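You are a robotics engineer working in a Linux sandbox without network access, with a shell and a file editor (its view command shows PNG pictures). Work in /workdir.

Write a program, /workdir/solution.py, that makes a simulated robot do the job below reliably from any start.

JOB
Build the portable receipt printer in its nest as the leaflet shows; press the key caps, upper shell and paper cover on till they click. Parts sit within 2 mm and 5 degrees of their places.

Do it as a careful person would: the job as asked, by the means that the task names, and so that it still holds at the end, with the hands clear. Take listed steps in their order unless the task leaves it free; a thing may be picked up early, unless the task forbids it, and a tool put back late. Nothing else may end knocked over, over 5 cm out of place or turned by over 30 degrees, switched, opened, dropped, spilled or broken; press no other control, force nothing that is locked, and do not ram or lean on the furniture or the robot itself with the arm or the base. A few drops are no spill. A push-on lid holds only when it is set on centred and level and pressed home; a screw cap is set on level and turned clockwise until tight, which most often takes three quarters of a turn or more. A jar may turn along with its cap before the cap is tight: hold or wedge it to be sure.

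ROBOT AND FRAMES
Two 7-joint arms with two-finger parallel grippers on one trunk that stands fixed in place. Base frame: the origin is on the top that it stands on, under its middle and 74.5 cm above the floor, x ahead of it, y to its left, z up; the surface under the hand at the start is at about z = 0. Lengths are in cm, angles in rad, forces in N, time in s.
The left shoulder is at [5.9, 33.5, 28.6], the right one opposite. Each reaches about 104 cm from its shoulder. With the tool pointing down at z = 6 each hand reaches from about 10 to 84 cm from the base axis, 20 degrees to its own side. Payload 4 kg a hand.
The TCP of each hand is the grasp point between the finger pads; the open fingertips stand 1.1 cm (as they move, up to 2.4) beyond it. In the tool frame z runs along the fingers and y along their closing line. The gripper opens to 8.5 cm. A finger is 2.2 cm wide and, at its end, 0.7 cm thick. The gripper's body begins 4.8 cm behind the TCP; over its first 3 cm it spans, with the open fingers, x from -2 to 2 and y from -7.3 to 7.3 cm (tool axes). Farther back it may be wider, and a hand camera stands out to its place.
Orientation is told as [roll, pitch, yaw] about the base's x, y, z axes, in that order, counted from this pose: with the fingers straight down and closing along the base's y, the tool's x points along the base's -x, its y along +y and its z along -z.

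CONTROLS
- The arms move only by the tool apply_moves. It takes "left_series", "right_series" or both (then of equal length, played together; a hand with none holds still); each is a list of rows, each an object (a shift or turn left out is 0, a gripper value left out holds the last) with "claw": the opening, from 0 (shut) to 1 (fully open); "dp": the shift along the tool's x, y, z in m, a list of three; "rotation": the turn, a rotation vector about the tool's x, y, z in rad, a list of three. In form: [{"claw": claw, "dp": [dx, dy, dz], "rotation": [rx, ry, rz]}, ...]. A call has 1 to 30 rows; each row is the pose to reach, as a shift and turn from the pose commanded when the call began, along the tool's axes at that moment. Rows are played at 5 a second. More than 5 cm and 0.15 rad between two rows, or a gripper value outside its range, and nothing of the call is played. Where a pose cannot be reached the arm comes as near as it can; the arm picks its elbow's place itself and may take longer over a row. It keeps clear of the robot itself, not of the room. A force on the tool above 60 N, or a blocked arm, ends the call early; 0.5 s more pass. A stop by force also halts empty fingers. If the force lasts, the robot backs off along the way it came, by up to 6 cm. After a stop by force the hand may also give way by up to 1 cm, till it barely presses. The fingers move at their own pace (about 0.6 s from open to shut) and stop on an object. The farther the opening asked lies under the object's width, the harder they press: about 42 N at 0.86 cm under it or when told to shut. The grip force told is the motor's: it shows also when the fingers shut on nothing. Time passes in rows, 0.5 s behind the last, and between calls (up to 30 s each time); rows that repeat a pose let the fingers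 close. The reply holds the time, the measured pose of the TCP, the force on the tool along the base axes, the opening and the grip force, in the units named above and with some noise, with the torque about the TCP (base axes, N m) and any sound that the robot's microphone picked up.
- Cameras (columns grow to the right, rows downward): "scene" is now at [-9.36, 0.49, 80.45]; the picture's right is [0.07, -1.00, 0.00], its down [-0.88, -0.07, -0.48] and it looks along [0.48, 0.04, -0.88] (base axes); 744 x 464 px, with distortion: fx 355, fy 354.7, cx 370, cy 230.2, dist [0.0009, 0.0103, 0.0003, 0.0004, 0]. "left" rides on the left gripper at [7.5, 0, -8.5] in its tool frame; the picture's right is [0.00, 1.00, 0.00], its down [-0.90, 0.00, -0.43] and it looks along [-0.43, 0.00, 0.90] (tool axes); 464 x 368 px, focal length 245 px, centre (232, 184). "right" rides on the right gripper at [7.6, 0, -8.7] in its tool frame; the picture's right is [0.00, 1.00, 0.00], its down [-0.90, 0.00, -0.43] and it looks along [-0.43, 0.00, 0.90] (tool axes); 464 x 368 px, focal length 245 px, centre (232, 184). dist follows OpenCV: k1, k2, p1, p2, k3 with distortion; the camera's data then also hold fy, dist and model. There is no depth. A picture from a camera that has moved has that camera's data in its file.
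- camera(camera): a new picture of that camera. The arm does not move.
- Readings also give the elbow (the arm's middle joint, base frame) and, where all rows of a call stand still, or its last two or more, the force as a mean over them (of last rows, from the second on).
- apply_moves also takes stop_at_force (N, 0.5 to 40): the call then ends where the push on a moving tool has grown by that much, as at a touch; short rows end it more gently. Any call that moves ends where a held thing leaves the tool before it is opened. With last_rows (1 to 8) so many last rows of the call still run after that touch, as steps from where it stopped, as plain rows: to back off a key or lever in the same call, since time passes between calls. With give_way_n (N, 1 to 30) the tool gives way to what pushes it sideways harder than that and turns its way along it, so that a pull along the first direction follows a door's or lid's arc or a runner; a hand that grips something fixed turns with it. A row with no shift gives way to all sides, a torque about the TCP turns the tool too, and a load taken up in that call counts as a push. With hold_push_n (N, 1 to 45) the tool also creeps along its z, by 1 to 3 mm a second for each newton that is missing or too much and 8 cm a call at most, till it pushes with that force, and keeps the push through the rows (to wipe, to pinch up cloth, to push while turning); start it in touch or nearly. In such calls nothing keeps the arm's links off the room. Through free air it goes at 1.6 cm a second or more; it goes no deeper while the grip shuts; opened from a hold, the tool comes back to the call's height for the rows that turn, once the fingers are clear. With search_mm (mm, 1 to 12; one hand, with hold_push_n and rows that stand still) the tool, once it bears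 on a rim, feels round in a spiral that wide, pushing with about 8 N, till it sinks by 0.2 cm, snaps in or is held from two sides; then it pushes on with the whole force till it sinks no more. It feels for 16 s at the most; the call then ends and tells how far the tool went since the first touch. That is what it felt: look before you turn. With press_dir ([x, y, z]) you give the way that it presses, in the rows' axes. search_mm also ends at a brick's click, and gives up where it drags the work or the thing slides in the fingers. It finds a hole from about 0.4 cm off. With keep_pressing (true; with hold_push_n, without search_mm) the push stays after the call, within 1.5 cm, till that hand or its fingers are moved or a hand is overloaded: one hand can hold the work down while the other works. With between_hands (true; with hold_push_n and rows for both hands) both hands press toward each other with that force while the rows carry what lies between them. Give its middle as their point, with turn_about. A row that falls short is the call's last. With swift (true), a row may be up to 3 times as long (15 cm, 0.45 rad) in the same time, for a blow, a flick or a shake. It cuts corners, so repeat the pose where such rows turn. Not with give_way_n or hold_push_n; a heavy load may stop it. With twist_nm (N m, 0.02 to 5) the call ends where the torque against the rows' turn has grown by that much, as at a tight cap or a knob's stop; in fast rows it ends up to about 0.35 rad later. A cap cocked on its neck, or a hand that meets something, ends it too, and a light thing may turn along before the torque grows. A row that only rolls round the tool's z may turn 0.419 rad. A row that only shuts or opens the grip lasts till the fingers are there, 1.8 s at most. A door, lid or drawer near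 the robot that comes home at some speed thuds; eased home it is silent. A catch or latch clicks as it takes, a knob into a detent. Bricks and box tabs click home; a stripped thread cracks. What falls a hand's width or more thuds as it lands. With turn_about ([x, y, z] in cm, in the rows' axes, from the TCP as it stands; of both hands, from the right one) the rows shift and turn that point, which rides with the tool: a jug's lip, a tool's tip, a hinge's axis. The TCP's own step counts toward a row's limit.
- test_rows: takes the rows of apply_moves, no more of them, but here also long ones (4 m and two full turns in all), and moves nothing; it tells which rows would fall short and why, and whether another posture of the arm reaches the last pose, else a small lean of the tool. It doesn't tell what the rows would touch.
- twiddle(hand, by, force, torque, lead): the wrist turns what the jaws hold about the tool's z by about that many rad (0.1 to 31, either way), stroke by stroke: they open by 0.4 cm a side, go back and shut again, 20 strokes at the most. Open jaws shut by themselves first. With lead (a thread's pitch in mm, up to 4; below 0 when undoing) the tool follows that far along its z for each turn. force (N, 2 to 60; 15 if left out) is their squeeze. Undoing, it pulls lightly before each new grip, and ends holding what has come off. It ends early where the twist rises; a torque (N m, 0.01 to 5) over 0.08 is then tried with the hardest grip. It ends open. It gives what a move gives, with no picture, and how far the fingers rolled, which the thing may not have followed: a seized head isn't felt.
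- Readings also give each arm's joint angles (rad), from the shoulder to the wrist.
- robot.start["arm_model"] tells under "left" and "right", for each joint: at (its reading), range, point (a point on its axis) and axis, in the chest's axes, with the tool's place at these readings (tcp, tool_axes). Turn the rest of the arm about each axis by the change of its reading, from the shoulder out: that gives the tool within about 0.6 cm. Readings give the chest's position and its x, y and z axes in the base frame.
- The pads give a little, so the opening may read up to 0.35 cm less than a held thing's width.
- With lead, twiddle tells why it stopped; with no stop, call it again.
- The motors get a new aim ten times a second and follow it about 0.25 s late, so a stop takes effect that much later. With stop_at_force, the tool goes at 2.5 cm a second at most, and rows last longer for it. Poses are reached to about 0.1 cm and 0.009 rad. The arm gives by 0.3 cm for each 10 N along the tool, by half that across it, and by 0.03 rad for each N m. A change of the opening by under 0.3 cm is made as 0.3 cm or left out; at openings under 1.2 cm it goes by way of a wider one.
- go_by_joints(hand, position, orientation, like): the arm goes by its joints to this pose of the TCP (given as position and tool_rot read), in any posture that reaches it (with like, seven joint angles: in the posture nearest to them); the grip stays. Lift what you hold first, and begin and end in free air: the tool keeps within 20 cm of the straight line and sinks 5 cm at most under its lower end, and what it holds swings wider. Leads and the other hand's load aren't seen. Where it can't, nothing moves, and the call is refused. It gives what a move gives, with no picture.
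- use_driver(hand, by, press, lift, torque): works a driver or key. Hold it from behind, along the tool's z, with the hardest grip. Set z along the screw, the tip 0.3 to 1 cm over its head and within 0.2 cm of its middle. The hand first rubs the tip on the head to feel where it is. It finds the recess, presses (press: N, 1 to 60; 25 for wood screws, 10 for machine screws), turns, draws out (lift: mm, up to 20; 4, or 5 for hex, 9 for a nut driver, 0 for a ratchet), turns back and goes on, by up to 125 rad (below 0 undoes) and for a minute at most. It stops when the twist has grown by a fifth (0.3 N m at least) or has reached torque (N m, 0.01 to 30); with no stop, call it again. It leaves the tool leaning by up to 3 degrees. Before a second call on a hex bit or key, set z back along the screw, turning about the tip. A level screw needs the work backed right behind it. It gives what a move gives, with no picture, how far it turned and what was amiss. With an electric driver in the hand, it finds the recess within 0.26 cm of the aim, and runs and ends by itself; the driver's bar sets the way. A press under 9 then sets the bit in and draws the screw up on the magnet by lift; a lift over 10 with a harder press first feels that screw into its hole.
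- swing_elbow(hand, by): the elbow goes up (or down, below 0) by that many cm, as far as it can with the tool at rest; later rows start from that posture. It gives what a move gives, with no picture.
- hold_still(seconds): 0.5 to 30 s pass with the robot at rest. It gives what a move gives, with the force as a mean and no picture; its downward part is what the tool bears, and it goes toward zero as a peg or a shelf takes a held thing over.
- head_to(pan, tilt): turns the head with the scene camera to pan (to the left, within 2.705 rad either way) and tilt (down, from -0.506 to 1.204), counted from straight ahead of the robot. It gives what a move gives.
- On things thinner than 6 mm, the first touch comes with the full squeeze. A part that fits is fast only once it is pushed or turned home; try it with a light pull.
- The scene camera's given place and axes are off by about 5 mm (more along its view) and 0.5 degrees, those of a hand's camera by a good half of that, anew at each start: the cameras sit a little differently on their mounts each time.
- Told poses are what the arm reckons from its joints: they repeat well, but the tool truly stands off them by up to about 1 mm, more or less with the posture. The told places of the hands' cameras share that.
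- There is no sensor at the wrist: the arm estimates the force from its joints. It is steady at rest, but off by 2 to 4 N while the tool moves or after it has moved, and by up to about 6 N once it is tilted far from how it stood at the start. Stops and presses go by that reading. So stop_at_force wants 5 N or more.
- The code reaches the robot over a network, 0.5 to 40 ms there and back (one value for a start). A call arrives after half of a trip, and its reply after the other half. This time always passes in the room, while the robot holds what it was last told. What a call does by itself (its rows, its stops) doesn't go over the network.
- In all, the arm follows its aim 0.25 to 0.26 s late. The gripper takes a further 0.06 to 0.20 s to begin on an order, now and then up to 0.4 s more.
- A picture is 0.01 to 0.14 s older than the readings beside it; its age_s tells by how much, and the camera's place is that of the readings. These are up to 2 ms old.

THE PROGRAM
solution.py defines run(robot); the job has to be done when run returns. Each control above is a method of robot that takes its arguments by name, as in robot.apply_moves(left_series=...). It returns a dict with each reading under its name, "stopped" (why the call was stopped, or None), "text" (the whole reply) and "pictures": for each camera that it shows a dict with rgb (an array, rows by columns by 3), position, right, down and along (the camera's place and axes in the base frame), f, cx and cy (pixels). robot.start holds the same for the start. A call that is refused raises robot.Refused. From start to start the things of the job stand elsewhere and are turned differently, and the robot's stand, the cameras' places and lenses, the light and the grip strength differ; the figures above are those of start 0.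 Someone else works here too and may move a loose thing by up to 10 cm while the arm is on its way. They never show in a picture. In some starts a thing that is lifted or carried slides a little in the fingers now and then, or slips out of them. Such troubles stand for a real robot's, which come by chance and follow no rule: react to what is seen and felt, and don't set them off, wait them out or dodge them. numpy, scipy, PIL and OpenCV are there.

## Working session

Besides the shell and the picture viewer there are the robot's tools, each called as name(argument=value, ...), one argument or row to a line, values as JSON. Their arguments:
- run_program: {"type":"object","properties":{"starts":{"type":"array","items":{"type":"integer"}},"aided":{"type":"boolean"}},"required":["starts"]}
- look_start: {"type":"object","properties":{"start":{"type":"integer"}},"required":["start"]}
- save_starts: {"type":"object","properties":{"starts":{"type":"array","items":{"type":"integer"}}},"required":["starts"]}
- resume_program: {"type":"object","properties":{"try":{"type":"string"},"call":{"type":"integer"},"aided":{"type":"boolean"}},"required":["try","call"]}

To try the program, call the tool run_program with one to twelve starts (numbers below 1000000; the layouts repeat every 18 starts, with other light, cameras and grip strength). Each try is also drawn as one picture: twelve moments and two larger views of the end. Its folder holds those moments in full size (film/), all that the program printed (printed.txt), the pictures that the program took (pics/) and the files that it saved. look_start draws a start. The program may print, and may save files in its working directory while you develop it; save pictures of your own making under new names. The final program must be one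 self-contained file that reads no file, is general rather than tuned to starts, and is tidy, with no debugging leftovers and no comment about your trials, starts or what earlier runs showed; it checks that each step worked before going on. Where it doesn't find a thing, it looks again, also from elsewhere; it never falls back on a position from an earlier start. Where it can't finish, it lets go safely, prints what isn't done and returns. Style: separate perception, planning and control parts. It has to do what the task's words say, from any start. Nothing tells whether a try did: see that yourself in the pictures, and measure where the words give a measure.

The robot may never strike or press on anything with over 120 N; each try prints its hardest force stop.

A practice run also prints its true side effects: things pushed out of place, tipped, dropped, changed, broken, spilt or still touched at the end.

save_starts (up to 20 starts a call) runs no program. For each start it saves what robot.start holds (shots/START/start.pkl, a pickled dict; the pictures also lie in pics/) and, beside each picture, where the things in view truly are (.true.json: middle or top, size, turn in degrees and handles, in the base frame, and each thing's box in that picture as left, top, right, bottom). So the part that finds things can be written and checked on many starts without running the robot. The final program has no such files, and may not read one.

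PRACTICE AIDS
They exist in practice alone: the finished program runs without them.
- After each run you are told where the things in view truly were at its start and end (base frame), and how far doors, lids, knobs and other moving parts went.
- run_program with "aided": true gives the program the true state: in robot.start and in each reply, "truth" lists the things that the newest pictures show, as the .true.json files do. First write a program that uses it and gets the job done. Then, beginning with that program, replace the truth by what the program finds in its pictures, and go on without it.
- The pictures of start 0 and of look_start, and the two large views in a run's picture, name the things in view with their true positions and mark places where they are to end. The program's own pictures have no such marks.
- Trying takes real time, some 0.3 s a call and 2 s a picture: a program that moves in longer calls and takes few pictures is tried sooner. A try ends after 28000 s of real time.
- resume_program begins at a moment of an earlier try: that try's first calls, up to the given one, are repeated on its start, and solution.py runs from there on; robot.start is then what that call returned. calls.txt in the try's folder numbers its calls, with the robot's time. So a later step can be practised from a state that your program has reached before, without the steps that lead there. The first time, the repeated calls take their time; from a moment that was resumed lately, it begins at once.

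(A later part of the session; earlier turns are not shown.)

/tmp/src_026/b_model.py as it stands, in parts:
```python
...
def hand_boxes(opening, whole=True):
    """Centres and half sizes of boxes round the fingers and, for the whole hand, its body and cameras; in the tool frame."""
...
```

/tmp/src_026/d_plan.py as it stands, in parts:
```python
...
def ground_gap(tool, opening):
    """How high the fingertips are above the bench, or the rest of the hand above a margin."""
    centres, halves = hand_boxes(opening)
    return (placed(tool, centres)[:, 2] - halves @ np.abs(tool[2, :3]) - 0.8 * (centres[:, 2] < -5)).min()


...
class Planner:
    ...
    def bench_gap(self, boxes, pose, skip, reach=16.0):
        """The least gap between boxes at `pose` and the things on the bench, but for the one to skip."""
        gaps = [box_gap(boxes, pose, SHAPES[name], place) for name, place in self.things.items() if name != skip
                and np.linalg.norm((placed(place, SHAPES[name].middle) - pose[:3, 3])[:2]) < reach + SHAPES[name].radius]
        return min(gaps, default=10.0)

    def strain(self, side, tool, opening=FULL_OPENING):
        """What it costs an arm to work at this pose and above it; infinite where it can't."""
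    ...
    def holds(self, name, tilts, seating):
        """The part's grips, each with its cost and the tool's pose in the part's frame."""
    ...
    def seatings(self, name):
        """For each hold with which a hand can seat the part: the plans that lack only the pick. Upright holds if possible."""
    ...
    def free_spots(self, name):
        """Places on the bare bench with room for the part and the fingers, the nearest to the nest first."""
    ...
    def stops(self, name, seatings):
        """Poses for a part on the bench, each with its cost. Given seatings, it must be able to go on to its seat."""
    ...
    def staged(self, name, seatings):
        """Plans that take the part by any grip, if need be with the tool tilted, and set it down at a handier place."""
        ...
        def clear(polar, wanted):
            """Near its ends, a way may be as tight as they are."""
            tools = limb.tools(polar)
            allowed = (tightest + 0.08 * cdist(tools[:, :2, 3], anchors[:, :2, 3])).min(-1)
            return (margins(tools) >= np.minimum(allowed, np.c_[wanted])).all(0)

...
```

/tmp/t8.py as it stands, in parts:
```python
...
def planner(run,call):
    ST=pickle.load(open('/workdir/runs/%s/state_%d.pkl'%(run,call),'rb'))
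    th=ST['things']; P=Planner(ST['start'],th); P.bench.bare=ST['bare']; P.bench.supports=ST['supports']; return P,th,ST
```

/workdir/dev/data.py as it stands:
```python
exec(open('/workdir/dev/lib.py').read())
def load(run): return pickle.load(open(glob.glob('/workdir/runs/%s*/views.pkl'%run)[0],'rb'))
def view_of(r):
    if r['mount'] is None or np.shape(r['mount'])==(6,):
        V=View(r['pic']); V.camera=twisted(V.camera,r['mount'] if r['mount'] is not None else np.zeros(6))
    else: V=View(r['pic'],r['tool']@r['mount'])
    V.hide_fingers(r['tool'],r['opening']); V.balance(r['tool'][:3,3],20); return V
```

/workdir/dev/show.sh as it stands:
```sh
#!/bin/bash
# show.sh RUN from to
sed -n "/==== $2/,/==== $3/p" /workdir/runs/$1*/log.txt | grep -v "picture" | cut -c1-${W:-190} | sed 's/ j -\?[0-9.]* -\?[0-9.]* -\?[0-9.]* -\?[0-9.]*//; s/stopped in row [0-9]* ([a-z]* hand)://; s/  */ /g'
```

```bash
cd /workdir; for r in 2 12 13; do echo "## $r"; awk '/^====/{s=$2" "$3} /INJECT|ANY|TROUBLE|REFUSED|Traceback|lowered False|drag_clear/{print s,"|",substr($0,1,130)}' runs/026_start$r/log.txt | uniq -c | head -40; done
```

```text
## 2
      1 jack at |    TROUBLE in take the jack has moved
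      1 jack at | INJECT drop jack 0.24 of 8.0
      1 jack at |    TROUBLE in insert the jack slipped out of the fingers
      1 jack at |       ANY jack q0.51 n36 tilt 137 z 1.52 32s vs truth [-0.02 -0.08 -0.1 ] -2.6 tilt 141
      1 jack at |       ANY jack q0.58 n43 tilt 91 z 1.41 17s vs truth [-0.04  0.08  0.3 ] 10.8 tilt 90
      1 jack at |       ANY jack q0.78 n51 tilt 2 z -0.05 9s vs truth [-0.03 -0.04 -0.08] 0.9
      1 jack at |    TROUBLE in insert the jack slipped out of the fingers
      1 jack at |       ANY jack q0.43 n34 tilt 161 z 1.01 23s vs truth [-0.15 -0.37 -0.13] 93.7
      1 jack at |    TROUBLE in take the fingers did not close on the jack as they should
      1 jack at |       ANY jack q0.70 n44 tilt 2 z -0.05 32s vs truth [-0.06  0.07 -0.07] 0.4
      1 jack at | drag_clear jack
      1 jack at |    TROUBLE in approach no hand can get at the jack
      1 jack at |       ANY jack q0.63 n48 tilt 3 z -0.05 14s vs truth [-0.03  0.04 -0.07] 0.3
      1 jack at | drag_clear jack
      1 jack at |    TROUBLE in approach no hand can get at the jack
      1 jack at |       ANY jack q0.64 n49 tilt 3 z -0.05 19s vs truth [ 0.08  0.03 -0.07] -0.2
      1 jack at | drag_clear jack
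      1 jack at |    TROUBLE in approach no hand can get at the jack
      1 jack at |       ANY jack q0.64 n49 tilt 2 z -0.01 21s vs truth [ 0.05  0.05 -0.04] 0.7
      1 jack at | drag_clear jack
      1 jack at |    TROUBLE in approach no hand can get at the jack
      1 jack at |       ANY jack q0.66 n47 tilt 1 z -0.03 7s vs truth [-0.    0.03 -0.06] 0.8
      1 jack at | drag_clear jack
      1 jack at |    TROUBLE in approach no hand can get at the jack
      1 jack at |       ANY jack q0.64 n47 tilt 2 z -0.04 9s vs truth [-0.04  0.01 -0.06] -0.4
      1 jack at | drag_clear jack
      1 jack at |    TROUBLE in approach no hand can get at the jack
      1 jack at |       ANY jack q0.65 n48 tilt 3 z -0.05 9s vs truth [-0.02  0.02 -0.07] -0.1
      1 jack at | drag_clear jack
      1 jack at |    TROUBLE in approach no hand can get at the jack
      1 jack at |       ANY jack q0.64 n47 tilt 2 z -0.05 13s vs truth [-0.07  0.02 -0.08] -0.4
      1 jack at | drag_clear jack
      1 jack at |    TROUBLE in approach no hand can get at the jack
      1 jack at |       ANY jack q0.68 n47 tilt 2 z -0.04 22s vs truth [-0.01  0.01 -0.07] -0.2
      1 jack at | drag_clear jack
      1 jack at |    TROUBLE in approach no hand can get at the jack
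      1 jack at |       ANY jack q0.66 n46 tilt 4 z -0.04 12s vs truth [-0.03  0.02 -0.06] 0.4
      1 jack at | drag_clear jack
      1 jack at |    TROUBLE in approach no hand can get at the jack
      1 jack at |       ANY jack q0.69 n46 tilt 1 z -0.08 18s vs truth [ 0.    0.03 -0.11] 0.8
## 12
      1 lower shell | INJECT drop lower shell 0.45 of 12.0
      1 lower shell |    TROUBLE in insert the lower shell slipped out of the fingers
      1 lower shell |       ANY lower shell q0.76 n543 tilt 7 z 1.78 35s vs truth [ 0.06  0.04 -0.29] -0.1 tilt 7
     15 lower shell |    TROUBLE in take the fingers met something beside the board
      1 lower shell | drag_clear lower shell
      1 lower shell |    TROUBLE in approach no hand can get at the lower shell
      1 lower shell |       ANY lower shell q0.82 n528 tilt 6 z 0.84 31s vs truth [-0.01 -0.1  -0.23] 0.6 tilt 6
## 13
      1 lower shell | INJECT drop lower shell 0.41 of 12.0
      1 lower shell |    TROUBLE in insert the lower shell slipped out of the fingers
      1 lower shell |       ANY lower shell q0.72 n547 tilt 15 z 1.24 66s vs truth [-0.04 -0.06 -0.26] -0.1 tilt 16
      1 lower shell | drag_clear lower shell
      1 lower shell |    TROUBLE in approach no hand can get at the lower shell
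      1 jack at |    TROUBLE in take the jack has moved
      1 printer module | INJECT drop printer module 0.31 of 12.0
      1 printer module |    TROUBLE in insert the printer module slipped out of the fingers
      1 printer module |       ANY printer module q0.38 n175 tilt 21 z 0.16 27s vs truth [ 0.06 -0.13  0.02] -179.8 tilt 180
      1 printer module |       ANY printer module q0.39 n146 tilt 61 z 2.85 32s vs truth [  6.39 -11.1    1.98] 82.3 tilt 180
      1 printer module |       ANY printer module q0.34 n173 tilt 31 z 0.42 27s vs truth [-0.08 -0.07  0.19] -176.4 tilt 180
      1 printer module |       ANY printer module q0.35 n173 tilt 31 z 0.45 10s vs truth [-0.07 -0.09  0.2 ] -177.5 tilt 180
      1 printer module |       ANY printer module q0.38 n182 tilt 30 z 0.19 23s vs truth [-0.12 -0.05 -0.04] -179.4 tilt 180
      1 printer module |       ANY printer module q0.33 n173 tilt 31 z 0.28 20s vs truth [-0.07 -0.05  0.04] -178.8 tilt 180
      1 printer module |       ANY printer module q0.35 n173 tilt 31 z 0.35 20s vs truth [-0.04 -0.04  0.11] -176.5 tilt 180
      1 printer module |       ANY printer module q0.38 n185 tilt 18 z -0.09 13s vs truth [-0.12 -0.31 -0.21] 179.5 tilt 180
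```

```bash
cd /workdir; W=150 dev/show.sh 026_start2 "jack" "battery" | grep -v "fit \|best " | sed -n '18,100p'
```

```text
 [90] 188.6 r n3 [16.77, 6.54, 8.94] yaw 1.85 F [-0.3, 0.4, -0.7] o 8.51 
take jack right cost 3.6 grip [-0.45 0. 0.55 1.57 1.3 ] open 3.1 tilt 0.00 final True
 [92] 193.9 r n4 [16.77, 6.53, 5.41] yaw 1.86 F [-1.8, 0.9, 0.9] o 3.12 
 [94] 195.6 r n5 stop_=8 [16.82, 6.53, 2.91] yaw 1.86 F [0.7, -0.3, 0.5] o 3.12 
 [95] 196.9 r n2 [16.82, 6.58, 2.93] yaw 1.86 F [0.2, -0.7, -0.2] o 1.31 
 [96] 198.6 r n6 [16.73, 6.58, 9.53] yaw 1.86 F [-0.3, -0.1, 0.0] o 1.31 
insert jack right cost 3.6 grip [-0.45 0. 0.55 1.57 1.3 ] open 3.1 tilt 0.00 final True
 [98] 205.5 r n30 [20.14, 6.73, 9.54] yaw -0.41 F [-0.9, 0.2, -1.0] o 1.31 
 [99] 206.8 r n4 [20.5, 6.76, 9.57] yaw -0.00 F [-0.8, -0.5, -1.3] o 1.31 
INJECT drop jack 0.24 of 8.0
 [100] 207.8 r n2 [23.76, 3.43, 7.93] yaw -0.00 F [0.3, -1.0, -0.4] o 1.31 
 [101] 208.9 r n3 [25.77, 1.4, 6.96] yaw -0.00 F [-0.3, -0.2, -0.7] o 2.79 
 TROUBLE in insert the jack slipped out of the fingers
free_hands 
 [102] 210.0 r n3 [25.77, 1.41, 10.02] yaw -0.00 F [-0.9, -1.2, -1.1] o 2.79 
find jack
view_of [25.31 1.41 0. ]
 [104] 215.2 r n17 [25.35, 1.44, 15.0] yaw -2.10 F [0.2, -0.6, -0.7] o 8.47 
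examine jack [22.09 2.91 0. ] 
 [107] 224.6 r n13 [22.05, 2.95, 9.51] yaw 2.62 F [-0.2, -0.3, -1.2] o 8.47 
 [110] 227.9 r n13 [22.12, 2.9, 17.03] yaw -2.09 F [-1.4, -1.1, 0.3] o 8.47 
 [113] 232.1 r n17 [22.11, 2.92, 9.44] yaw 0.00 F [-0.8, 0.1, 1.4] o 8.47 
 ANY jack q0.51 n36 tilt 137 z 1.52 32s vs truth [-0.02 -0.08 -0.1 ] -2.6 tilt 141
next_part jack
approach jack 
 [116] 263.9 r n6 [21.73, 2.69, 9.02] yaw 0.56 F [0.5, -0.6, -0.1] o 8.47 
take jack right cost 18.1 grip [0. 0. 0. 0. 1.34] open 2.3 tilt 0.00 final False
 [117] 265.2 r n4 [21.7, 2.69, 5.94] yaw 0.56 F [0.4, -0.6, 0.3] o 2.32 
 [118] 266.7 r n5 stop_=8 [21.75, 2.65, 3.5] yaw 0.56 F [-3.2, 1.1, -0.7] o 2.32 
 [119] 268.0 r n2 [21.75, 2.65, 3.51] yaw 0.56 F [-3.1, 1.0, -0.6] o 1.31 
 [120] 269.6 r n5 [21.81, 2.61, 10.24] yaw 0.56 F [-0.3, -0.7, -1.1] o 1.31 
set_down right
 [122] 274.2 r n10 [18.32, -8.28, 10.24] yaw -0.21 F [-1.0, -0.6, -0.2] o 1.31 
 [123] 276.1 r n7 [18.19, -8.3, 3.74] yaw -0.21 F [-0.9, -0.2, -0.5] o 1.31 
 [124] 278.0 r n8 stop_=6 [18.25, -8.34, 2.56] yaw -0.21 F [-1.0, -0.4, 1.3] o 1.31 FORCE 
 [125] 280.8 r n7 [18.3, -8.34, 9.01] yaw -0.21 F [-1.2, -0.1, 0.1] o 8.51 
find jack
view_of [16.72 -7.93 0. ]
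 [127] 284.2 r n13 [16.77, -7.93, 14.96] yaw -1.57 F [0.8, -0.2, 1.5] o 8.51 
examine jack [16.51 -7.86 0. ] 
 [130] 292.8 r n13 [16.54, -7.8, 9.53] yaw -0.00 F [0.8, 0.2, 0.2] o 8.51 
 [133] 296.9 r n17 [16.51, -7.83, 17.0] yaw -2.09 F [-1.3, -0.7, 0.6] o 8.51 
 [136] 300.2 r n13 [16.54, -7.81, 9.49] yaw 2.62 F [-1.5, -0.5, -0.5] o 8.51 
 ANY jack q0.58 n43 tilt 91 z 1.41 17s vs truth [-0.04 0.08 0.3 ] 10.8 tilt 90
next_part jack
approach jack 
 [139] 323.2 r n3 [16.37, -7.91, 8.95] yaw 2.78 F [-1.0, -0.8, 0.1] o 8.51 
take jack right cost 11.5 grip [0. 0. 0. 0. 1.34] open 3.1 tilt 0.00 final False
 [140] 324.5 r n4 [16.38, -7.96, 5.83] yaw 2.79 F [0.4, -0.2, -1.7] o 3.15 
 [141] 326.1 r n5 stop_=8 [16.36, -7.92, 3.33] yaw 2.79 F [-0.1, 0.8, 0.2] o 3.15 
 [142] 327.4 r n2 [16.36, -7.93, 3.33] yaw 2.79 F [-0.3, 1.0, 0.5] o 1.31 
 [143] 328.9 r n5 [16.34, -7.88, 9.71] yaw 2.79 F [-0.5, -1.3, -1.3] o 1.31 
set_down right
 [145] 334.0 r n12 [40.79, 21.22, 9.65] yaw 1.57 F [0.5, -0.3, -0.3] o 1.31 
 [146] 335.9 r n7 [40.79, 21.31, 3.92] yaw 1.57 F [0.8, 0.8, 1.3] o 1.31 
 [147] 338.0 r n9 stop_=6 [40.77, 21.26, 2.87] yaw 1.57 F [1.2, 0.9, 2.1] o 1.31 FORCE 
 [148] 340.7 r n6 [40.7, 21.2, 8.97] yaw 1.57 F [2.7, -0.7, -0.6] o 8.47 
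find jack
view_of [40.72 22.07 0. ]
 [150] 345.2 r n18 [40.67, 22.15, 15.0] yaw -2.62 F [0.3, -0.1, 0.3] o 8.47 
examine jack [40.77 21.88 -0. ] 
 [153] 351.6 r n9 [40.72, 21.86, 9.53] yaw 2.62 F [-0.2, 0.7, -1.9] o 8.47 
 [156] 354.9 r n13 [40.76, 21.85, 17.01] yaw -2.10 F [-0.4, 0.1, -1.1] o 8.47 
 [159] 358.1 r n13 [40.71, 21.89, 9.49] yaw -0.52 F [-2.6, -1.1, 0.0] o 8.47 
 ANY jack q0.78 n51 tilt 2 z -0.05 9s vs truth [-0.03 -0.04 -0.08] 0.9
next_part jack
approach jack 
 [162] 369.4 r n7 [26.04, 1.01, 9.9] yaw -0.00 F [-2.3, 0.9, -1.4] o 8.47 
 [165] 373.6 r n13 [40.82, 21.45, 8.98] yaw -1.55 F [-1.5, -2.3, -1.1] o 8.47 
take jack right cost 3.3 grip [-0.45 0. 0.55 1.57 1.3 ] open 3.1 tilt 0.00 final True
 [167] 378.9 r n4 [40.8, 21.43, 5.48] yaw -1.58 F [-1.4, -0.5, 0.5] o 3.08 
 [169] 380.7 r n6 stop_=8 [40.83, 21.38, 2.91] yaw -1.58 F [-1.3, -0.4, 1.4] o 3.04 
 [170] 382.2 r n2 [40.82, 21.5, 2.92] yaw -1.58 F [-0.9, 0.3, -1.1] o 1.31 
 [171] 383.9 r n6 [40.82, 21.52, 9.53] yaw -1.58 F [-2.3, 0.5, 0.9] o 1.31 
insert jack right cost 3.3 grip [-0.45 0. 0.55 1.57 1.3 ] open 3.1 tilt 0.00 final True
 [173] 387.2 r n13 [20.42, 6.69, 9.54] yaw -0.00 F [-0.6, 0.7, 0.8] o 1.31 
 [174] 388.3 r n9 [24.65, 2.44, 7.43] yaw -0.01 F [-0.7, -0.4, 0.7] o 0.32 the held thing left the
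 TROUBLE in insert the jack slipped out of the fingers
free_hands 
 [175] 389.4 r n3 [24.6, 2.41, 10.48] yaw -0.01 F [-0.4, 0.1, -0.6] o 0.32 
find jack
view_of [24.23 2.45 0. ]
 [177] 394.4 r n17 [24.26, 2.48, 15.02] yaw -2.10 F [-2.2, -0.8, 0.6] o 8.51 
```

```bash
cd /workdir; W=150 dev/show.sh 026_start2 "jack" "battery" | grep -v "fit \|best " | sed -n '101,135p'; python3 - <<'E'
import pickle,sys,numpy as np
from PIL import Image
V=pickle.load(open('/workdir/runs/026_start2/views.pkl','rb'))
ims=[Image.fromarray(v['pic']['rgb']) for v in V[-3:]]
W=Image.new('RGB',(464*3,368))
for k,i in enumerate(ims): W.paste(i,(464*k,0))
W.save('/tmp/m0.png'); print({n:np.round(p[:3,3],2).tolist() for n,p in V[-1]['things'].items() if n in('nest','jack','lower shell')})
E
```

```text
examine jack [20.9 2.19 0. ] 
 [180] 405.3 r n13 [20.96, 2.22, 9.44] yaw 2.62 F [1.4, 0.5, 1.1] o 8.51 
 [183] 408.6 r n13 [20.92, 2.21, 17.04] yaw -2.10 F [-0.8, -1.0, -0.9] o 8.51 
 [186] 412.7 r n17 [20.93, 2.17, 9.48] yaw 0.00 F [-1.0, -1.7, 0.8] o 8.51 
 ANY jack q0.43 n34 tilt 161 z 1.01 23s vs truth [-0.15 -0.37 -0.13] 93.7
next_part jack
approach display 
 [189] 438.8 r n5 [20.08, 0.31, 9.02] yaw 0.46 F [-0.5, 0.7, -1.3] o 8.51 
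take display right cost 5.8 grip [0. 0. 0.6 0. 3.4] open 5.2 tilt 0.00 final False
 [191] 443.3 r n4 [19.86, 0.34, 5.41] yaw 0.49 F [-1.1, -0.1, 0.2] o 5.21 
 [193] 445.1 r n6 stop_=8 [19.94, 0.4, 2.86] yaw 0.49 F [0.0, 0.9, -0.1] o 5.21 
 [194] 447.0 r n2 [19.94, 0.43, 2.94] yaw 0.49 F [-1.0, -0.1, 0.8] o 3.4 
 [195] 448.5 r n5 [19.96, 0.35, 9.52] yaw 0.49 F [-0.3, -0.8, -1.5] o 3.4 
set_down right
 [197] 450.0 r n4 [16.71, -8.02, 9.55] yaw 0.78 F [-1.6, -0.2, 0.1] o 3.4 
 [198] 451.8 r n6 [16.65, -7.96, 4.11] yaw 0.78 F [-2.6, 0.6, -0.3] o 3.4 
 [199] 453.6 r n8 stop_=6 [16.7, -7.94, 2.91] yaw 0.78 F [0.5, -0.8, 2.1] o 3.4 FORCE 
 [200] 455.9 r n6 [16.72, -7.94, 9.01] yaw 0.78 F [-0.8, -1.1, -0.6] o 8.51 
next_part jack
approach jack 
 [202] 462.9 r n7 [20.92, 4.51, 8.95] yaw 0.07 F [-1.7, 0.3, -0.8] o 8.51 
take jack right cost 17.4 grip [0. 0. 0. 0. 2.22] open 4.0 tilt 0.00 final False
 [203] 464.9 r n5 [20.94, 4.47, 5.0] yaw 0.07 F [-0.6, 0.0, -0.2] o 4.05 
 [204] 466.4 r n5 stop_=8 [20.91, 4.49, 2.49] yaw 0.07 F [-1.3, -0.9, 0.9] o 4.05 
 [205] 467.7 r n2 [20.97, 4.48, 2.49] yaw 0.07 F [-0.4, -1.6, -1.1] o 1.37 
 [206] 469.1 r n2 [20.96, 4.48, 2.48] yaw 0.07 F [-0.4, -1.5, -1.1] o 4.05 
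 TROUBLE in take the fingers did not close on the jack as they should
free_hands 
 [207] 470.8 r n6 [20.91, 4.45, 9.03] yaw 0.07 F [-0.6, 0.0, -1.3] o 4.05 
find jack
view_of [21.83 4.46 1.01]
 [209] 475.8 r n18 [21.81, 4.5, 14.99] yaw -2.10 F [-1.4, -0.2, 0.0] o 8.51 
examine jack [21.57 3.98 0. ] 
 [212] 484.6 r n13 [21.57, 4.03, 9.45] yaw 2.62 F [-1.0, -0.6, 0.1] o 8.51 
 [215] 487.9 r n13 [21.54, 3.97, 16.98] yaw -2.10 F [-0.3, 0.6, -1.8] o 8.51 
{'nest': [31.69, 1.05, -0.0], 'lower shell': [31.67, 1.04, 0.8], 'jack': [21.54, 4.51, -0.0]}
```

View /tmp/m0.png

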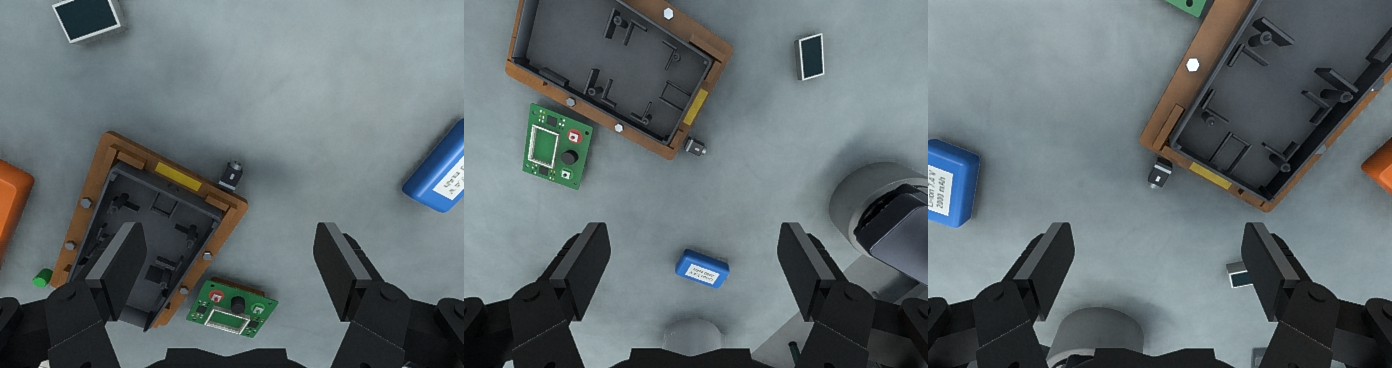

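```bash
cd /workdir; W=150 dev/show.sh 026_start2 "jack" "battery" | grep -v "fit \|best " | sed -n '136,156p'; echo ......; W=150 dev/show.sh 026_start12 "lower shell" "jack" | grep -v "fit \|best " | sed -n '8,50p'
```

```text
 [218] 492.0 r n17 [21.55, 4.04, 9.48] yaw 0.00 F [-0.4, 0.4, -0.8] o 8.51 
 ANY jack q0.70 n44 tilt 2 z -0.05 32s vs truth [-0.06 0.07 -0.07] 0.4
next_part jack
approach jack 
drag_clear jack
park right 
 [221] 524.6 r n10 [44.3, -21.2, 24.05] yaw -0.87 F [0.5, 0.0, -0.4] o 8.51 
 [223] 528.8 l n18 [21.64, 4.63, 9.06] yaw 3.14 F [1.4, -2.6, 0.2] o 0.0 
 [224] 530.1 l n4 [21.66, 4.64, 4.4] yaw -3.14 F [-0.4, -2.4, 0.5] o 0.0 
 [225] 531.9 l n8 stop_=6 [21.77, 4.57, 3.54] yaw -3.14 F [-0.3, -2.3, 2.5] o 0.0 FORCE 
 [226] 534.7 l n11 hold_=6 [17.33, 4.66, 2.81] yaw 3.14 F [0.2, -2.9, 0.7] o 0.0 
 [227] 536.2 l n5 [17.35, 4.63, 9.12] yaw -3.14 F [-0.9, -1.1, 0.0] o 0.0 
 TROUBLE in approach no hand can get at the jack
free_hands 
find jack
view_of [17.45 4.59 0. ]
 [229] 541.2 l n17 [17.47, 4.54, 15.06] yaw 1.04 F [0.9, -2.3, 1.2] o 8.51 
examine jack [21.75 4.49 -0. ] 
 [232] 546.3 l n5 [21.74, 4.45, 9.47] yaw 0.53 F [1.4, -1.0, -0.7] o 8.51 
 [235] 549.6 l n13 [21.77, 4.48, 17.05] yaw 2.09 F [-0.3, -1.6, 0.6] o 8.51 
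 [238] 552.9 l n13 [21.71, 4.48, 9.53] yaw -2.62 F [1.4, -2.8, 1.7] o 8.51 
......
 [61] 143.2 l n5 stop_=8 [33.27, 31.34, 3.47] yaw -1.56 F [-0.1, 2.4, 1.0] o 2.04 
 [62] 144.5 l n2 [33.28, 31.34, 3.48] yaw -1.56 F [0.6, 1.5, 1.1] o 0.24 
 [63] 146.2 l n6 [33.22, 31.35, 10.06] yaw -1.56 F [-0.6, 0.9, -0.2] o 0.24 
insert lower shell left cost 0.7 grip [ 4.28 -2.1 1.12 0. 0.24] open 2.0 tilt 0.00 final True
 [65] 149.6 l n13 [29.71, 8.7, 10.07] yaw -3.13 F [-0.7, 2.4, -3.1] o 0.24 
INJECT drop lower shell 0.45 of 12.0
 [67] 151.0 l n3 [29.67, 3.6, 8.82] yaw 3.14 F [-0.6, 1.7, 0.5] o 0.24 
 [68] 152.2 l n3 [29.8, 0.76, 8.24] yaw 3.14 F [0.2, 2.2, 1.3] o 1.8 
 TROUBLE in insert the lower shell slipped out of the fingers
free_hands 
 [69] 153.3 l n3 [29.78, 0.74, 11.23] yaw 3.14 F [-1.3, 3.1, 0.0] o 1.8 
find lower shell
view_of [31.87 5.04 0. ]
 [71] 158.0 l n17 [31.85, 5.09, 15.0] yaw 1.05 F [-1.3, 2.5, 2.5] o 8.48 
examine lower shell [32.02 8.09 0. ] 
 [74] 172.9 l n5 [31.99, 8.08, 9.48] yaw 0.52 F [0.7, 1.5, 0.2] o 8.48 
 [77] 177.1 l n17 [32.04, 8.08, 17.01] yaw 2.62 F [-0.9, 2.2, 0.1] o 8.48 
 [80] 180.4 l n13 [32.03, 8.11, 9.45] yaw -2.09 F [-0.9, 1.9, 0.5] o 8.48 
 ANY lower shell q0.76 n543 tilt 7 z 1.78 35s vs truth [ 0.06 0.04 -0.29] -0.1 tilt 7
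next_part lower shell
approach board 
 [83] 212.1 l n5 [41.59, 10.15, 9.02] yaw -2.58 F [0.9, 1.6, 1.1] o 8.48 
take board left cost 4.6 grip [ 0. 0. -0.35 0. 7.6 ] open 8.5 tilt 0.00 final False
 [85] 221.8 l n5 [41.65, 10.19, 5.03] yaw -2.58 F [0.0, 1.3, 1.0] o 8.48 
 [87] 223.9 l n6 stop_=8 [41.64, 10.19, 2.53] yaw -2.58 F [0.2, 2.6, 1.5] o 8.48 
 [88] 225.5 l n2 [41.65, 10.2, 2.58] yaw -2.57 F [-0.7, 1.8, 1.7] o 7.6 
 [89] 227.0 l n5 [41.67, 10.19, 9.01] yaw -2.57 F [1.1, 0.9, 0.7] o 7.6 
set_down left
 [91] 228.5 l n4 [31.74, 19.04, 8.98] yaw -2.35 F [0.1, 2.2, -0.6] o 7.6 
 [92] 230.4 l n7 [31.94, 19.01, 3.16] yaw -2.35 F [-0.2, 1.6, 11.7] o 7.6 
 [93] 231.8 l n10 stop_=6 [31.9, 18.96, 2.78] yaw -2.35 F [0.4, 2.0, 0.3] o 7.6 FORCE 
 [94] 233.9 l n7 [31.8, 18.96, 9.04] yaw -2.36 F [-0.5, 1.4, -0.3] o 8.52 
next_part lower shell
approach board 
 [96] 236.8 l n2 [32.58, 19.85, 9.01] yaw -2.35 F [-0.8, 1.2, 1.2] o 8.52 
take board left cost 6.0 grip [0. 1.1 0.33 0. 3.94] open 5.7 tilt 0.00 final False
 [97] 238.4 l n5 [32.52, 19.88, 5.09] yaw -2.36 F [0.3, 2.2, 0.0] o 5.72 
 [98] 240.1 l n6 stop_=8 [32.6, 19.86, 3.65] yaw -2.36 F [1.1, 2.7, 2.7] o 5.72 FORCE 
 TROUBLE in take the fingers met something beside the board
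free_hands 
 [99] 241.5 l n4 [32.58, 19.84, 8.96] yaw -2.36 F [-0.2, 1.2, -0.8] o 5.72 
next_part lower shell
approach board 
```

```bash
cd /workdir; cat > /tmp/v.py <<'E'
import pickle,sys,numpy as np
from PIL import Image
V=pickle.load(open('/workdir/runs/%s/views.pkl'%sys.argv[1],'rb'))
calls=[int(c) for c in sys.argv[2:]]
sel=[min(V,key=lambda v:abs(v['call']-c)) for c in calls]
W=Image.new('RGB',(464*min(3,len(sel)),368*((len(sel)+2)//3)))
for k,v in enumerate(sel): W.paste(Image.fromarray(v['pic']['rgb']),(464*(k%3),368*(k//3)))
W.save('/tmp/m0.png'); print([v['call'] for v in sel])
E
python3 /tmp/v.py 026_start12 78 86 96; grep -n "picture" runs/026_start12/log.txt | sed -n '20,32p'
```

```text
[78, 86, 86]
154:  [72] picture left #18
165:  [75] picture left #19
167:  [78] picture left #20
169:  [81] picture left #21
174:  [84] picture left #22
183:  [86] picture left #23
354:  [189] picture left #24
361:  [192] picture left #25
363:  [195] picture left #26
365:  [198] picture left #27
```

View /tmp/m0.png

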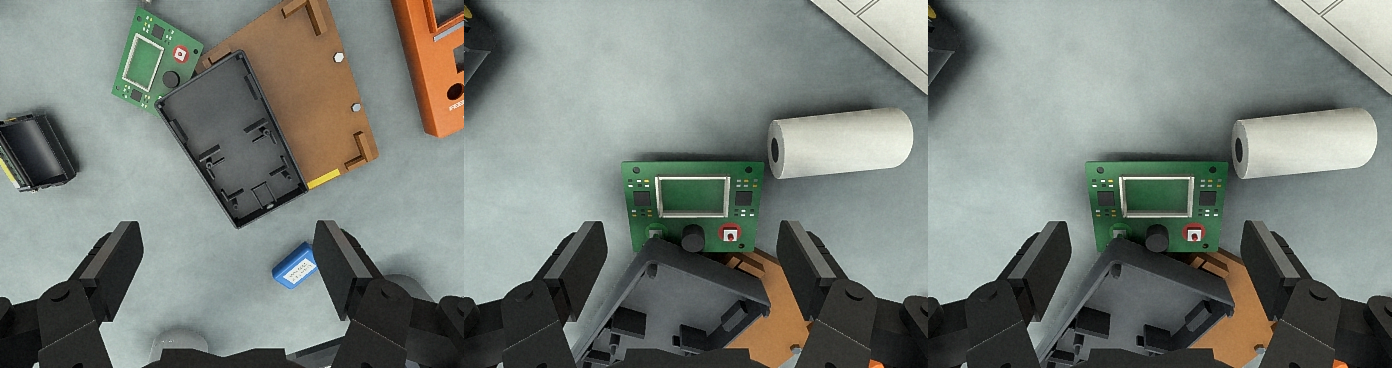

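```bash
cd /workdir; cat /tmp/t8.py | head -40; ls runs/026_start12/*.pkl
```

```text
exec(open('/workdir/dev/data.py').read())
def planner(run,call):
    ST=pickle.load(open('/workdir/runs/%s/state_%d.pkl'%(run,call),'rb'))
    th=ST['things']; P=Planner(ST['start'],th); P.bench.bare=ST['bare']; P.bench.supports=ST['supports']; return P,th,ST
runs/026_start12/state_52.pkl
runs/026_start12/views.pkl
```

```bash
cd /workdir; cat dev/data.py | head -20; cat >> /tmp/t8.py <<'E'
def at(run,call):
    import glob
    st=max(c for c in (int(f.split('_')[-1][:-4]) for f in glob.glob('/workdir/runs/%s/state_*.pkl'%run)) if c<=call)
    P,th,ST=planner(run,st)
    V=pickle.load(open('/workdir/runs/%s/views.pkl'%run,'rb'))
    v=[v for v in V if v['call']<=call][-1]; th.clear(); th.update(v['things'])
    if 'any' in v: th[v['any'][0]]=v['any'][6]
    return P,th,v
E
cp /tmp/t8.py dev/t8.py; cat > /tmp/a.py <<'E'
exec(open('/workdir/dev/t8.py').read())
P,th,v=at('026_start12',81)
n='lower shell'; print(th[n].round(2))
S=P.seatings(n); print(len(S))
print(len(P.staged(n,S)), len(P.staged(n,[])), len(P.free_spots(n)))
for side in SIDES:
  for c,g,h in P.holds(n,(0.0,),False):
    tool=th[n]@h
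    print(side,np.round(g[:4],1),P.strain(side,tool),ground_gap(tool,g.width).round(2),P.bench_gap(hand_boxes(g.width),tool,n).round(2))
print([ (round(c,1),p[:2,3].round()) for c,p in P.stops(n,S)][:10])
E
python3 /tmp/a.py
```

```text
exec(open('/workdir/dev/lib.py').read())
def load(run): return pickle.load(open(glob.glob('/workdir/runs/%s*/views.pkl'%run)[0],'rb'))
def view_of(r):
    if r['mount'] is None or np.shape(r['mount'])==(6,):
        V=View(r['pic']); V.camera=twisted(V.camera,r['mount'] if r['mount'] is not None else np.zeros(6))
    else: V=View(r['pic'],r['tool']@r['mount'])
    V.hide_fingers(r['tool'],r['opening']); V.balance(r['tool'][:3,3],20); return V
[[-0.02  1.   -0.   31.86]
 [-0.99 -0.02 -0.12  7.37]
 [-0.12 -0.    0.99  1.78]
 [ 0.    0.    0.    1.  ]]
12
0 0 0
left [ 4.3 -2.1  1.1  0. ] 0.33534122854468473 2.29 1.48
left [ 4.3 -2.1  1.1  0. ] 0.33534122854468473 2.29 1.48
left [-4.3 -2.1  1.1  0. ] 0.2857676040883882 3.29 2.05
left [-4.3 -2.1  1.1  0. ] 0.2857676040883882 3.29 2.05
left [0.  7.4 0.7 1.6] 0.3613000103316251 2.33 0.14
left [0.  7.4 0.7 1.6] 0.3613000103316251 2.33 0.14
right [ 4.3 -2.1  1.1  0. ] 0.3238761543608917 2.29 1.48
right [ 4.3 -2.1  1.1  0. ] 0.3238761543608917 2.29 1.48
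right [-4.3 -2.1  1.1  0. ] 0.3819834301477711 3.29 2.05
right [-4.3 -2.1  1.1  0. ] 0.3819834301477711 3.29 2.05
right [0.  7.4 0.7 1.6] 0.39717952887388475 2.33 0.14
right [0.  7.4 0.7 1.6] 0.39717952887388475 2.33 0.14
[]
```

```bash
cd /workdir; for r in 3 11; do echo "## $r"; awk '/^====/{s=$2" "$3} /^  \[[0-9]*\] [0-9]/{t=$2} /INJECT|ANY|TROUBLE|REFUSED|Traceback|lowered False|drag_clear/{print int(t),s,"|",substr($0,1,110)}' runs/026_start$r/log.txt | sed 's/  */ /g; s/vs truth//' | head -44; done
```

```text
## 3
263 printer module | INJECT drop printer module 0.27 of 10.0
266 printer module | TROUBLE in insert the printer module slipped out of the fingers
294 printer module | ANY printer module q0.69 n180 tilt 26 z 1.63 37s  [-0. -0.06 0.02] 0.6 tilt 26
382 board at | INJECT drop board 0.26 of 12.0
385 board at | TROUBLE in insert the board slipped out of the fingers
402 board at | ANY board q0.84 n320 tilt 35 z 2.15 48s  [ 0.01 0.06 -0.02] -0.0 tilt 35
555 red cap | INJECT topple red cap
558 red cap | TROUBLE in insert the red cap slipped out of the fingers
575 red cap | ANY red cap q0.79 n56 tilt 91 z 0.57 4s  [ 0.03 -0. -0.15] 0.0 tilt 90
629 red cap | ANY red cap q0.82 n55 tilt 179 z 1.26 4s  [0. 0.03 0.07] 0.0 tilt 180
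682 red cap | ANY red cap q0.81 n61 tilt 88 z 0.64 6s  [ 0. -0.01 -0.04] 0.0 tilt 90
735 red cap | ANY red cap q0.74 n64 tilt 89 z 0.64 1s  [ 0.01 -0.09 -0.05] 0.0 tilt 90
775 red cap | ANY red cap q0.82 n55 tilt 1 z 0.07 2s  [-0. 0.05 0.06] 0.0
855 display at | INJECT topple display
861 display at | TROUBLE in insert the display slipped out of the fingers
881 display at | ANY display q0.71 n60 tilt 2 z -0.08 11s  [ 0.05 0.01 -0.06] 0.2
929 upper shell | INJECT drop upper shell 0.59 of 12.0
932 upper shell | TROUBLE in insert the upper shell slipped out of the fingers
949 upper shell | ANY upper shell q0.84 n378 tilt 21 z 1.59 11s  [ 0. 0.01 -0.11] -0.5 tilt 22
1085 cover at | INJECT drop cover 0.31 of 12.0
1087 cover at | TROUBLE in insert the cover slipped out of the fingers
1132 cover at | lowered False [ 0.37 -0.09 -0.6 ] [0.1 0.3 1.1]
1156 cover at | lowered False [ 0.06 -0.67 -0.59] [ 0.1 0.1 -0.1]
1157 cover at | TROUBLE in insert the cover does not go into its place
1201 cover at | lowered False [ 0.03 0.33 -0.58] [0.1 0.4 1. ]
1226 cover at | lowered False [-0.63 -0.28 -0.58] [-0. 0.4 0. ]
1227 cover at | TROUBLE in insert the cover does not go into its place
1272 cover at | lowered False [ 0.01 0.29 -0.58] [0.1 0.2 1.4]
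1296 cover at | lowered False [-0.63 -0.13 -0.57] [ 0.1 0.2 -0.1]
1298 cover at | TROUBLE in insert the cover does not go into its place
1343 cover at | lowered False [ 0.42 0. -0.57] [0.1 0.4 1.2]
1367 cover at | lowered False [-0.29 -0.55 -0.62] [ 0.1 -0.6 0.1]
1369 cover at | TROUBLE in insert the cover does not go into its place
1387 cover at | TROUBLE in take the cover has moved
1429 cover at | lowered False [-0.42 0.08 -0.56] [-0.1 -0.1 1. ]
1453 cover at | lowered False [-0.1 0.66 -0.57] [ 0. -0.2 0. ]
1454 cover at | TROUBLE in insert the cover does not go into its place
1497 cover at | lowered False [-0.36 0.18 -0.59] [ 0. -0.1 -0.6]
1521 cover at | lowered False [ 0.62 0.13 -0.56] [ 0.1 -0.1 0. ]
1522 cover at | TROUBLE in insert the cover does not go into its place
1568 cover at | lowered False [-0.33 0.06 -0.6 ] [-0.2 -0.2 -0.5]
1592 cover at | lowered False [-0.26 0.56 -0.61] [ 0. -0. -0.4]
1593 cover at | TROUBLE in insert the cover does not go into its place
1639 cover at | lowered False [-0.43 0.06 -0.59] [-0. -0.2 0.8]
## 11
143 lower shell | INJECT drop lower shell 0.45 of 12.0
146 lower shell | TROUBLE in insert the lower shell slipped out of the fingers
177 lower shell | ANY lower shell q0.83 n519 tilt 14 z 1.13 26s  [-0.04 -0.03 -0.27] -0.3 tilt 14
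263 lower shell | TROUBLE in insert the lower shell slipped out of the fingers
297 lower shell | ANY lower shell q0.77 n519 tilt 0 z 0.82 19s  [-0.01 -0.06 -0.24] -0.1
440 board at | TROUBLE in insert the board slipped out of the fingers
461 board at | ANY board q0.86 n375 tilt 14 z 2.93 15s  [-0. -0.05 0.05] -0.4 tilt 14
489 board at | TROUBLE in take the fingers did not close on the board as they should
511 board at | ANY board q0.84 n351 tilt 32 z 2.02 51s  [-0.06 -0.02 0.07] 0.1 tilt 32
554 board at | TROUBLE in set_down the board slipped out of the fingers
572 board at | ANY board q0.84 n327 tilt 28 z 1.87 19s  [ 0.04 -0.04 0.04] -0.2 tilt 29
627 board at | TROUBLE in take the fingers did not close on the board as they should
698 green cap | TROUBLE in take the green cap slipped out of the fingers
715 green cap | ANY green cap q0.78 n55 tilt 1 z -0.00 2s  [ 0.02 -0.04 -0.01] 0.0
734 green cap | INJECT topple green cap
737 green cap | TROUBLE in insert the green cap slipped out of the fingers
754 green cap | ANY green cap q0.75 n56 tilt 90 z 0.67 2s  [ 0.04 -0. -0.03] 0.0 tilt 90
792 green cap | ANY green cap q0.78 n57 tilt 90 z 0.69 3s  [-0.02 -0.07 -0.02] 0.0 tilt 90
835 green cap | ANY green cap q0.79 n55 tilt 1 z 0.06 5s  [0. 0.03 0.05] 0.0
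881 display at | INJECT topple display
886 display at | TROUBLE in insert the display slipped out of the fingers
906 display at | ANY display q0.83 n60 tilt 0 z 0.05 4s  [-0.04 0.02 0.07] 0.1
983 roll at | INJECT drop roll 0.11 of 10.0
985 roll at | TROUBLE in insert the roll slipped out of the fingers
1004 roll at | ANY roll q0.58 n38 tilt 73 z 4.52 12s  [-0.07 0.03 -0.03] 0.9
1026 roll at | TROUBLE in take the fingers met something beside the roll
1041 roll at | ANY roll q0.68 n35 tilt 62 z 4.21 14s  [ 0.05 -0.05 0.01] 0.6
1142 cover at | INJECT drop cover 0.21 of 12.0
1144 cover at | TROUBLE in insert the cover slipped out of the fingers
1188 cover at | lowered False [ 0. -0.36 -0.6 ] [-0.2 -0.2 0.8]
1212 cover at | lowered False [ 0.73 0.11 -0.6 ] [-0.1 -0.3 -0.1]
1213 cover at | TROUBLE in insert the cover does not go into its place
1259 cover at | lowered False [-0.06 -0.31 -0.62] [-0.1 -0.3 0.8]
1283 cover at | lowered False [ 0.65 0.18 -0.58] [-0.1 -0.2 0.4]
1284 cover at | TROUBLE in insert the cover does not go into its place
1332 cover at | lowered False [-0.45 0.01 -0.6 ] [-0.2 -0. 0.9]
1356 cover at | lowered False [ 0.32 0.51 -0.54] [-0.1 0.3 -0.1]
1357 cover at | TROUBLE in insert the cover does not go into its place
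1403 cover at | lowered False [-0.38 0.03 -0.62] [-0.2 -0.2 0.9]
1427 cover at | lowered False [ 0.63 0.18 -0.6 ] [-0.2 -0.4 -0. ]
1429 cover at | TROUBLE in insert the cover does not go into its place
1473 cover at | lowered False [-0.06 -0.41 -0.59] [-0.1 -0.2 0.9]
1497 cover at | lowered False [ 0.11 0.17 -0.56] [-0.2 -0.4 -0.1]
1498 cover at | TROUBLE in insert the cover does not go into its place
```

```bash
cd /workdir; for r in 4 9; do echo "## $r"; awk '/^====/{s=$2" "$3} /^  \[[0-9]*\] [0-9]/{t=$2} /INJECT|ANY|TROUBLE|REFUSED|Traceback|lowered False|drag_clear/{print int(t),s,"|",substr($0,1,110)}' runs/026_start$r/log.txt | sed 's/  */ /g; s/vs truth//' | head -44; done
```

```text
## 4
495 lower shell | INJECT drop lower shell 0.09 of 12.0
498 lower shell | TROUBLE in insert the lower shell slipped out of the fingers
531 lower shell | ANY lower shell q0.75 n538 tilt 6 z 1.29 21s  [ 0.01 0.11 -0.27] -0.1 tilt 6
615 lower shell | drag_clear lower shell
637 lower shell | TROUBLE in approach no hand can get at the lower shell
660 lower shell | ANY lower shell q0.76 n526 tilt 6 z 1.29 10s  [-0.06 0.02 -0.28] -0.1 tilt 6
1296 battery at | INJECT drop battery 0.27 of 10.0
1298 battery at | TROUBLE in insert the battery slipped out of the fingers
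1318 battery at | ANY battery q0.66 n78 tilt 15 z 1.97 14s  [-0.08 -0.05 -0.02] -0.0 tilt 16
1424 board at | INJECT drop board 0.15 of 12.0
1427 board at | TROUBLE in insert the board slipped out of the fingers
1443 board at | ANY board q0.83 n374 tilt 10 z 3.53 18s  [ 0.03 0.08 -0.04] 0.2 tilt 10
1537 red cap | INJECT topple red cap
1540 red cap | TROUBLE in insert the red cap slipped out of the fingers
1555 red cap | ANY red cap q0.82 n55 tilt 1 z -0.10 3s  [-0.04 -0.01 -0.11] 0.0
1621 display at | TROUBLE in insert the display slipped out of the fingers
1636 display at | ANY display q0.83 n60 tilt 0 z -0.05 2s  [-0. -0.04 -0.03] 0.0
1653 display at | INJECT drop display 0.46 of 10.0
1655 display at | TROUBLE in insert the display slipped out of the fingers
1673 display at | ANY display q0.59 n49 tilt 157 z 1.71 17s  [-0.09 -0.05 -0.06] 0.0 tilt 157
1700 display at | TROUBLE clock cap
## 9
201 jack at | INJECT drop jack 0.24 of 6.0
203 jack at | TROUBLE in insert the jack slipped out of the fingers
231 jack at | ANY jack q0.67 n38 tilt 178 z 1.10 26s  [-0.04 -0.02 -0.07] 0.4 tilt 180
304 jack at | ANY jack q0.59 n38 tilt 176 z 1.20 18s  [0.08 0.03 0.03] -1.2 tilt 180
380 jack at | ANY jack q0.70 n51 tilt 94 z 0.70 23s  [ 0.07 0.01 -0.05] 0.3 tilt 90
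447 jack at | ANY jack q0.73 n50 tilt 91 z 0.68 9s  [ 0.04 -0.05 -0.02] 0.7 tilt 90
504 jack at | ANY jack q0.72 n53 tilt 90 z 0.66 9s  [-0.02 -0.03 -0.04] -0.3 tilt 90
561 jack at | ANY jack q0.71 n51 tilt 91 z 0.64 22s  [-0.05 -0.03 -0.07] 1.4 tilt 90
628 jack at | ANY jack q0.74 n49 tilt 3 z -0.01 12s  [ 0.03 0.03 -0.04] 0.8
699 battery at | INJECT drop battery 0.37 of 10.0
701 battery at | TROUBLE in insert the battery slipped out of the fingers
717 battery at | ANY battery q0.59 n84 tilt 34 z 1.92 6s  [ 0.03 -0.11 0. ] -0.4 tilt 34
806 printer module | INJECT drop printer module 0.59 of 12.0
808 printer module | TROUBLE in insert the printer module slipped out of the fingers
829 printer module | ANY printer module q0.65 n164 tilt 25 z 1.59 24s  [ 0.09 -0.03 0.1 ] -0.3 tilt 24
942 red cap | INJECT drop red cap 0.42 of 6.0
944 red cap | TROUBLE in insert the red cap slipped out of the fingers
960 red cap | ANY red cap q0.74 n60 tilt 91 z 0.66 4s  [ 0.01 -0.1 -0.05] 0.0 tilt 90
1007 red cap | ANY red cap q0.77 n57 tilt 89 z 0.64 4s  [ 0.11 -0.06 0.05] 0.0 tilt 90
1049 red cap | ANY red cap q0.79 n55 tilt 1 z 0.01 4s  [ 0.08 -0.05 0. ] 0.0
1122 display at | INJECT topple display
1126 display at | TROUBLE in insert the display slipped out of the fingers
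1144 display at | ANY display q0.61 n34 tilt 1 z 0.03 14s  [ 0.04 -0.07 0.05] 0.4
1276 roll at | INJECT drop roll 0.32 of 8.0
1278 roll at | TROUBLE in insert the roll slipped out of the fingers
1296 roll at | ANY roll q0.81 n56 tilt 5 z 0.14 4s  [ 0.05 -0.02 0.13] 0.2
1384 roll at | TROUBLE in approach the roll is not where it was seen
1468 roll at | TROUBLE in approach the roll is not where it was seen
1552 roll at | TROUBLE in approach the roll is not where it was seen
1628 roll at | TROUBLE in approach the roll is not where it was seen
1700 roll at | TROUBLE clock cap
```

```bash
cd /workdir; python3 - <<'E'
import pickle,numpy as np
for r in ('3','11'):
    V=pickle.load(open('/workdir/runs/026_start%s/views.pkl'%r,'rb'))
    print([ (t['name'],t.get('tilt'),t['centre']) for v in V[-6:] for t in (v['truth'] or []) if 'cover' in t['name']][:2])
    print([v['call'] for v in V if v['step']=='cover'][:14])
E
awk '/^====/{print} /^  \[[0-9]*\] [0-9]/{t=$2} /^(find|look_round|calibrate|approach|overview|next_part|take|set_down)/{print int(t),$0}' runs/026_start4/log.txt | cut -c1-70 | head -90 | awk '{printf "%s; ", $0} END{print ""}'
```

```text
[('smoked paper cover', 180, [29.6, -18.9, 0.6]), ('smoked paper cover', 180, [29.6, -18.9, 0.6])]
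[553, 556, 558, 569, 572, 575, 577, 600, 603, 605, 628, 631, 633, 656]
[('smoked paper cover', 180, [34.7, 26.2, 0.6]), ('smoked paper cover', 180, [34.7, 26.2, 0.6])]
[574, 577, 579, 590, 593, 596, 598, 621, 624, 626, 651, 654, 656, 679]
0 overview 41s; 34 calibrate left; 44 calibrate right; 61 find lower shell; 69 find battery; 78 find printer module; 80 find red cap; 93 find upper shell; 98 find cover; 105 find jack; 118 look_round ; 118 overview 10s; ==== lower shell at call 180; 461 next_part lower shell; 461 approach lower shell ; 477 take lower shell right cost 1.2 grip [ 4.28 -2.1   1.12  0.    0.2; 499 find lower shell; 531 next_part lower shell; 531 approach board ; 556 take board right cost 5.1 grip [ 0.    0.   -0.35  0.    7.6 ] ope; 569 set_down right; 578 next_part lower shell; 578 approach board ; 582 take board right cost 6.1 grip [0.   1.1  0.33 0.   3.94] open 5.7; 588 set_down right; 596 next_part lower shell; 596 approach board ; 598 take board right cost 6.2 grip [0.   1.1  0.33 0.   3.94] open 5.7; 607 set_down right; 615 next_part lower shell; 615 approach lower shell ; 637 find lower shell; 660 next_part lower shell; 660 approach lower shell ; 678 take lower shell right cost 5.7 grip [ 4.28 -2.1   1.12  0.    0.2; 685 set_down right; 695 next_part lower shell; 695 approach lower shell ; 699 take lower shell right cost 0.9 grip [ 4.28 -2.1   1.12  0.    0.2; ==== jack at call 297; 716 find jack; 719 look_round ; 719 overview 3s; 983 find jack; 992 look_round ; 992 overview 11s; 1215 next_part jack; 1215 approach jack ; 1227 take jack right cost 10.4 grip [0.  0.  0.3 0.  2.2] open 4.0 til; 1237 set_down right; 1249 next_part jack; 1249 approach jack ; 1254 take jack right cost 3.1 grip [-0.45  0.    0.55  1.57  1.3 ] ope; ==== battery at call 539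; 1272 next_part battery; 1272 approach battery ; 1286 take battery left cost 2.6 grip [0.   0.   1.15 1.57 3.7 ] open 5; 1300 find battery; 1318 next_part battery; 1318 approach battery ; 1339 take battery left cost 7.9 grip [0.   0.   1.15 1.57 3.7 ] open 5; 1345 set_down left; 1354 next_part battery; 1354 approach battery ; 1358 take battery left cost 2.6 grip [0.   0.   1.15 1.57 3.7 ] open 5; ==== printer module at call 597; 1374 next_part printer module; 1374 approach printer module ; 1382 take printer module left cost 0.7 grip [0.   0.6  2.35 0.   7.1 ]; ==== board at call 615; 1402 next_part board; 1402 approach board ; 1413 take board right cost 3.2 grip [0.   1.1  0.33 0.   3.94] open 5.; 1428 find board; 1443 next_part board; 1443 approach board ; 1466 take board right cost 8.1 grip [ 0.    0.   -0.35  0.    7.6 ] op; 1472 set_down right; 1480 find board; 1484 next_part board; 1484 approach board ; 1492 take board right cost 3.2 grip [0.   1.1  0.33 0.   3.94] open 5.; ==== red cap at call 678; 1510 next_part red cap; 1510 approach red cap ; 1526 take red cap left cost 1.8 grip [0.   0.   0.45 0.   1.3 ] open 3; 1542 find red cap; 1555 next_part red cap; 1555 approach red cap ; 1565 take red cap left cost 1.7 grip [0.   0.   0.45 0.   1.3 ] open 3; 
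```

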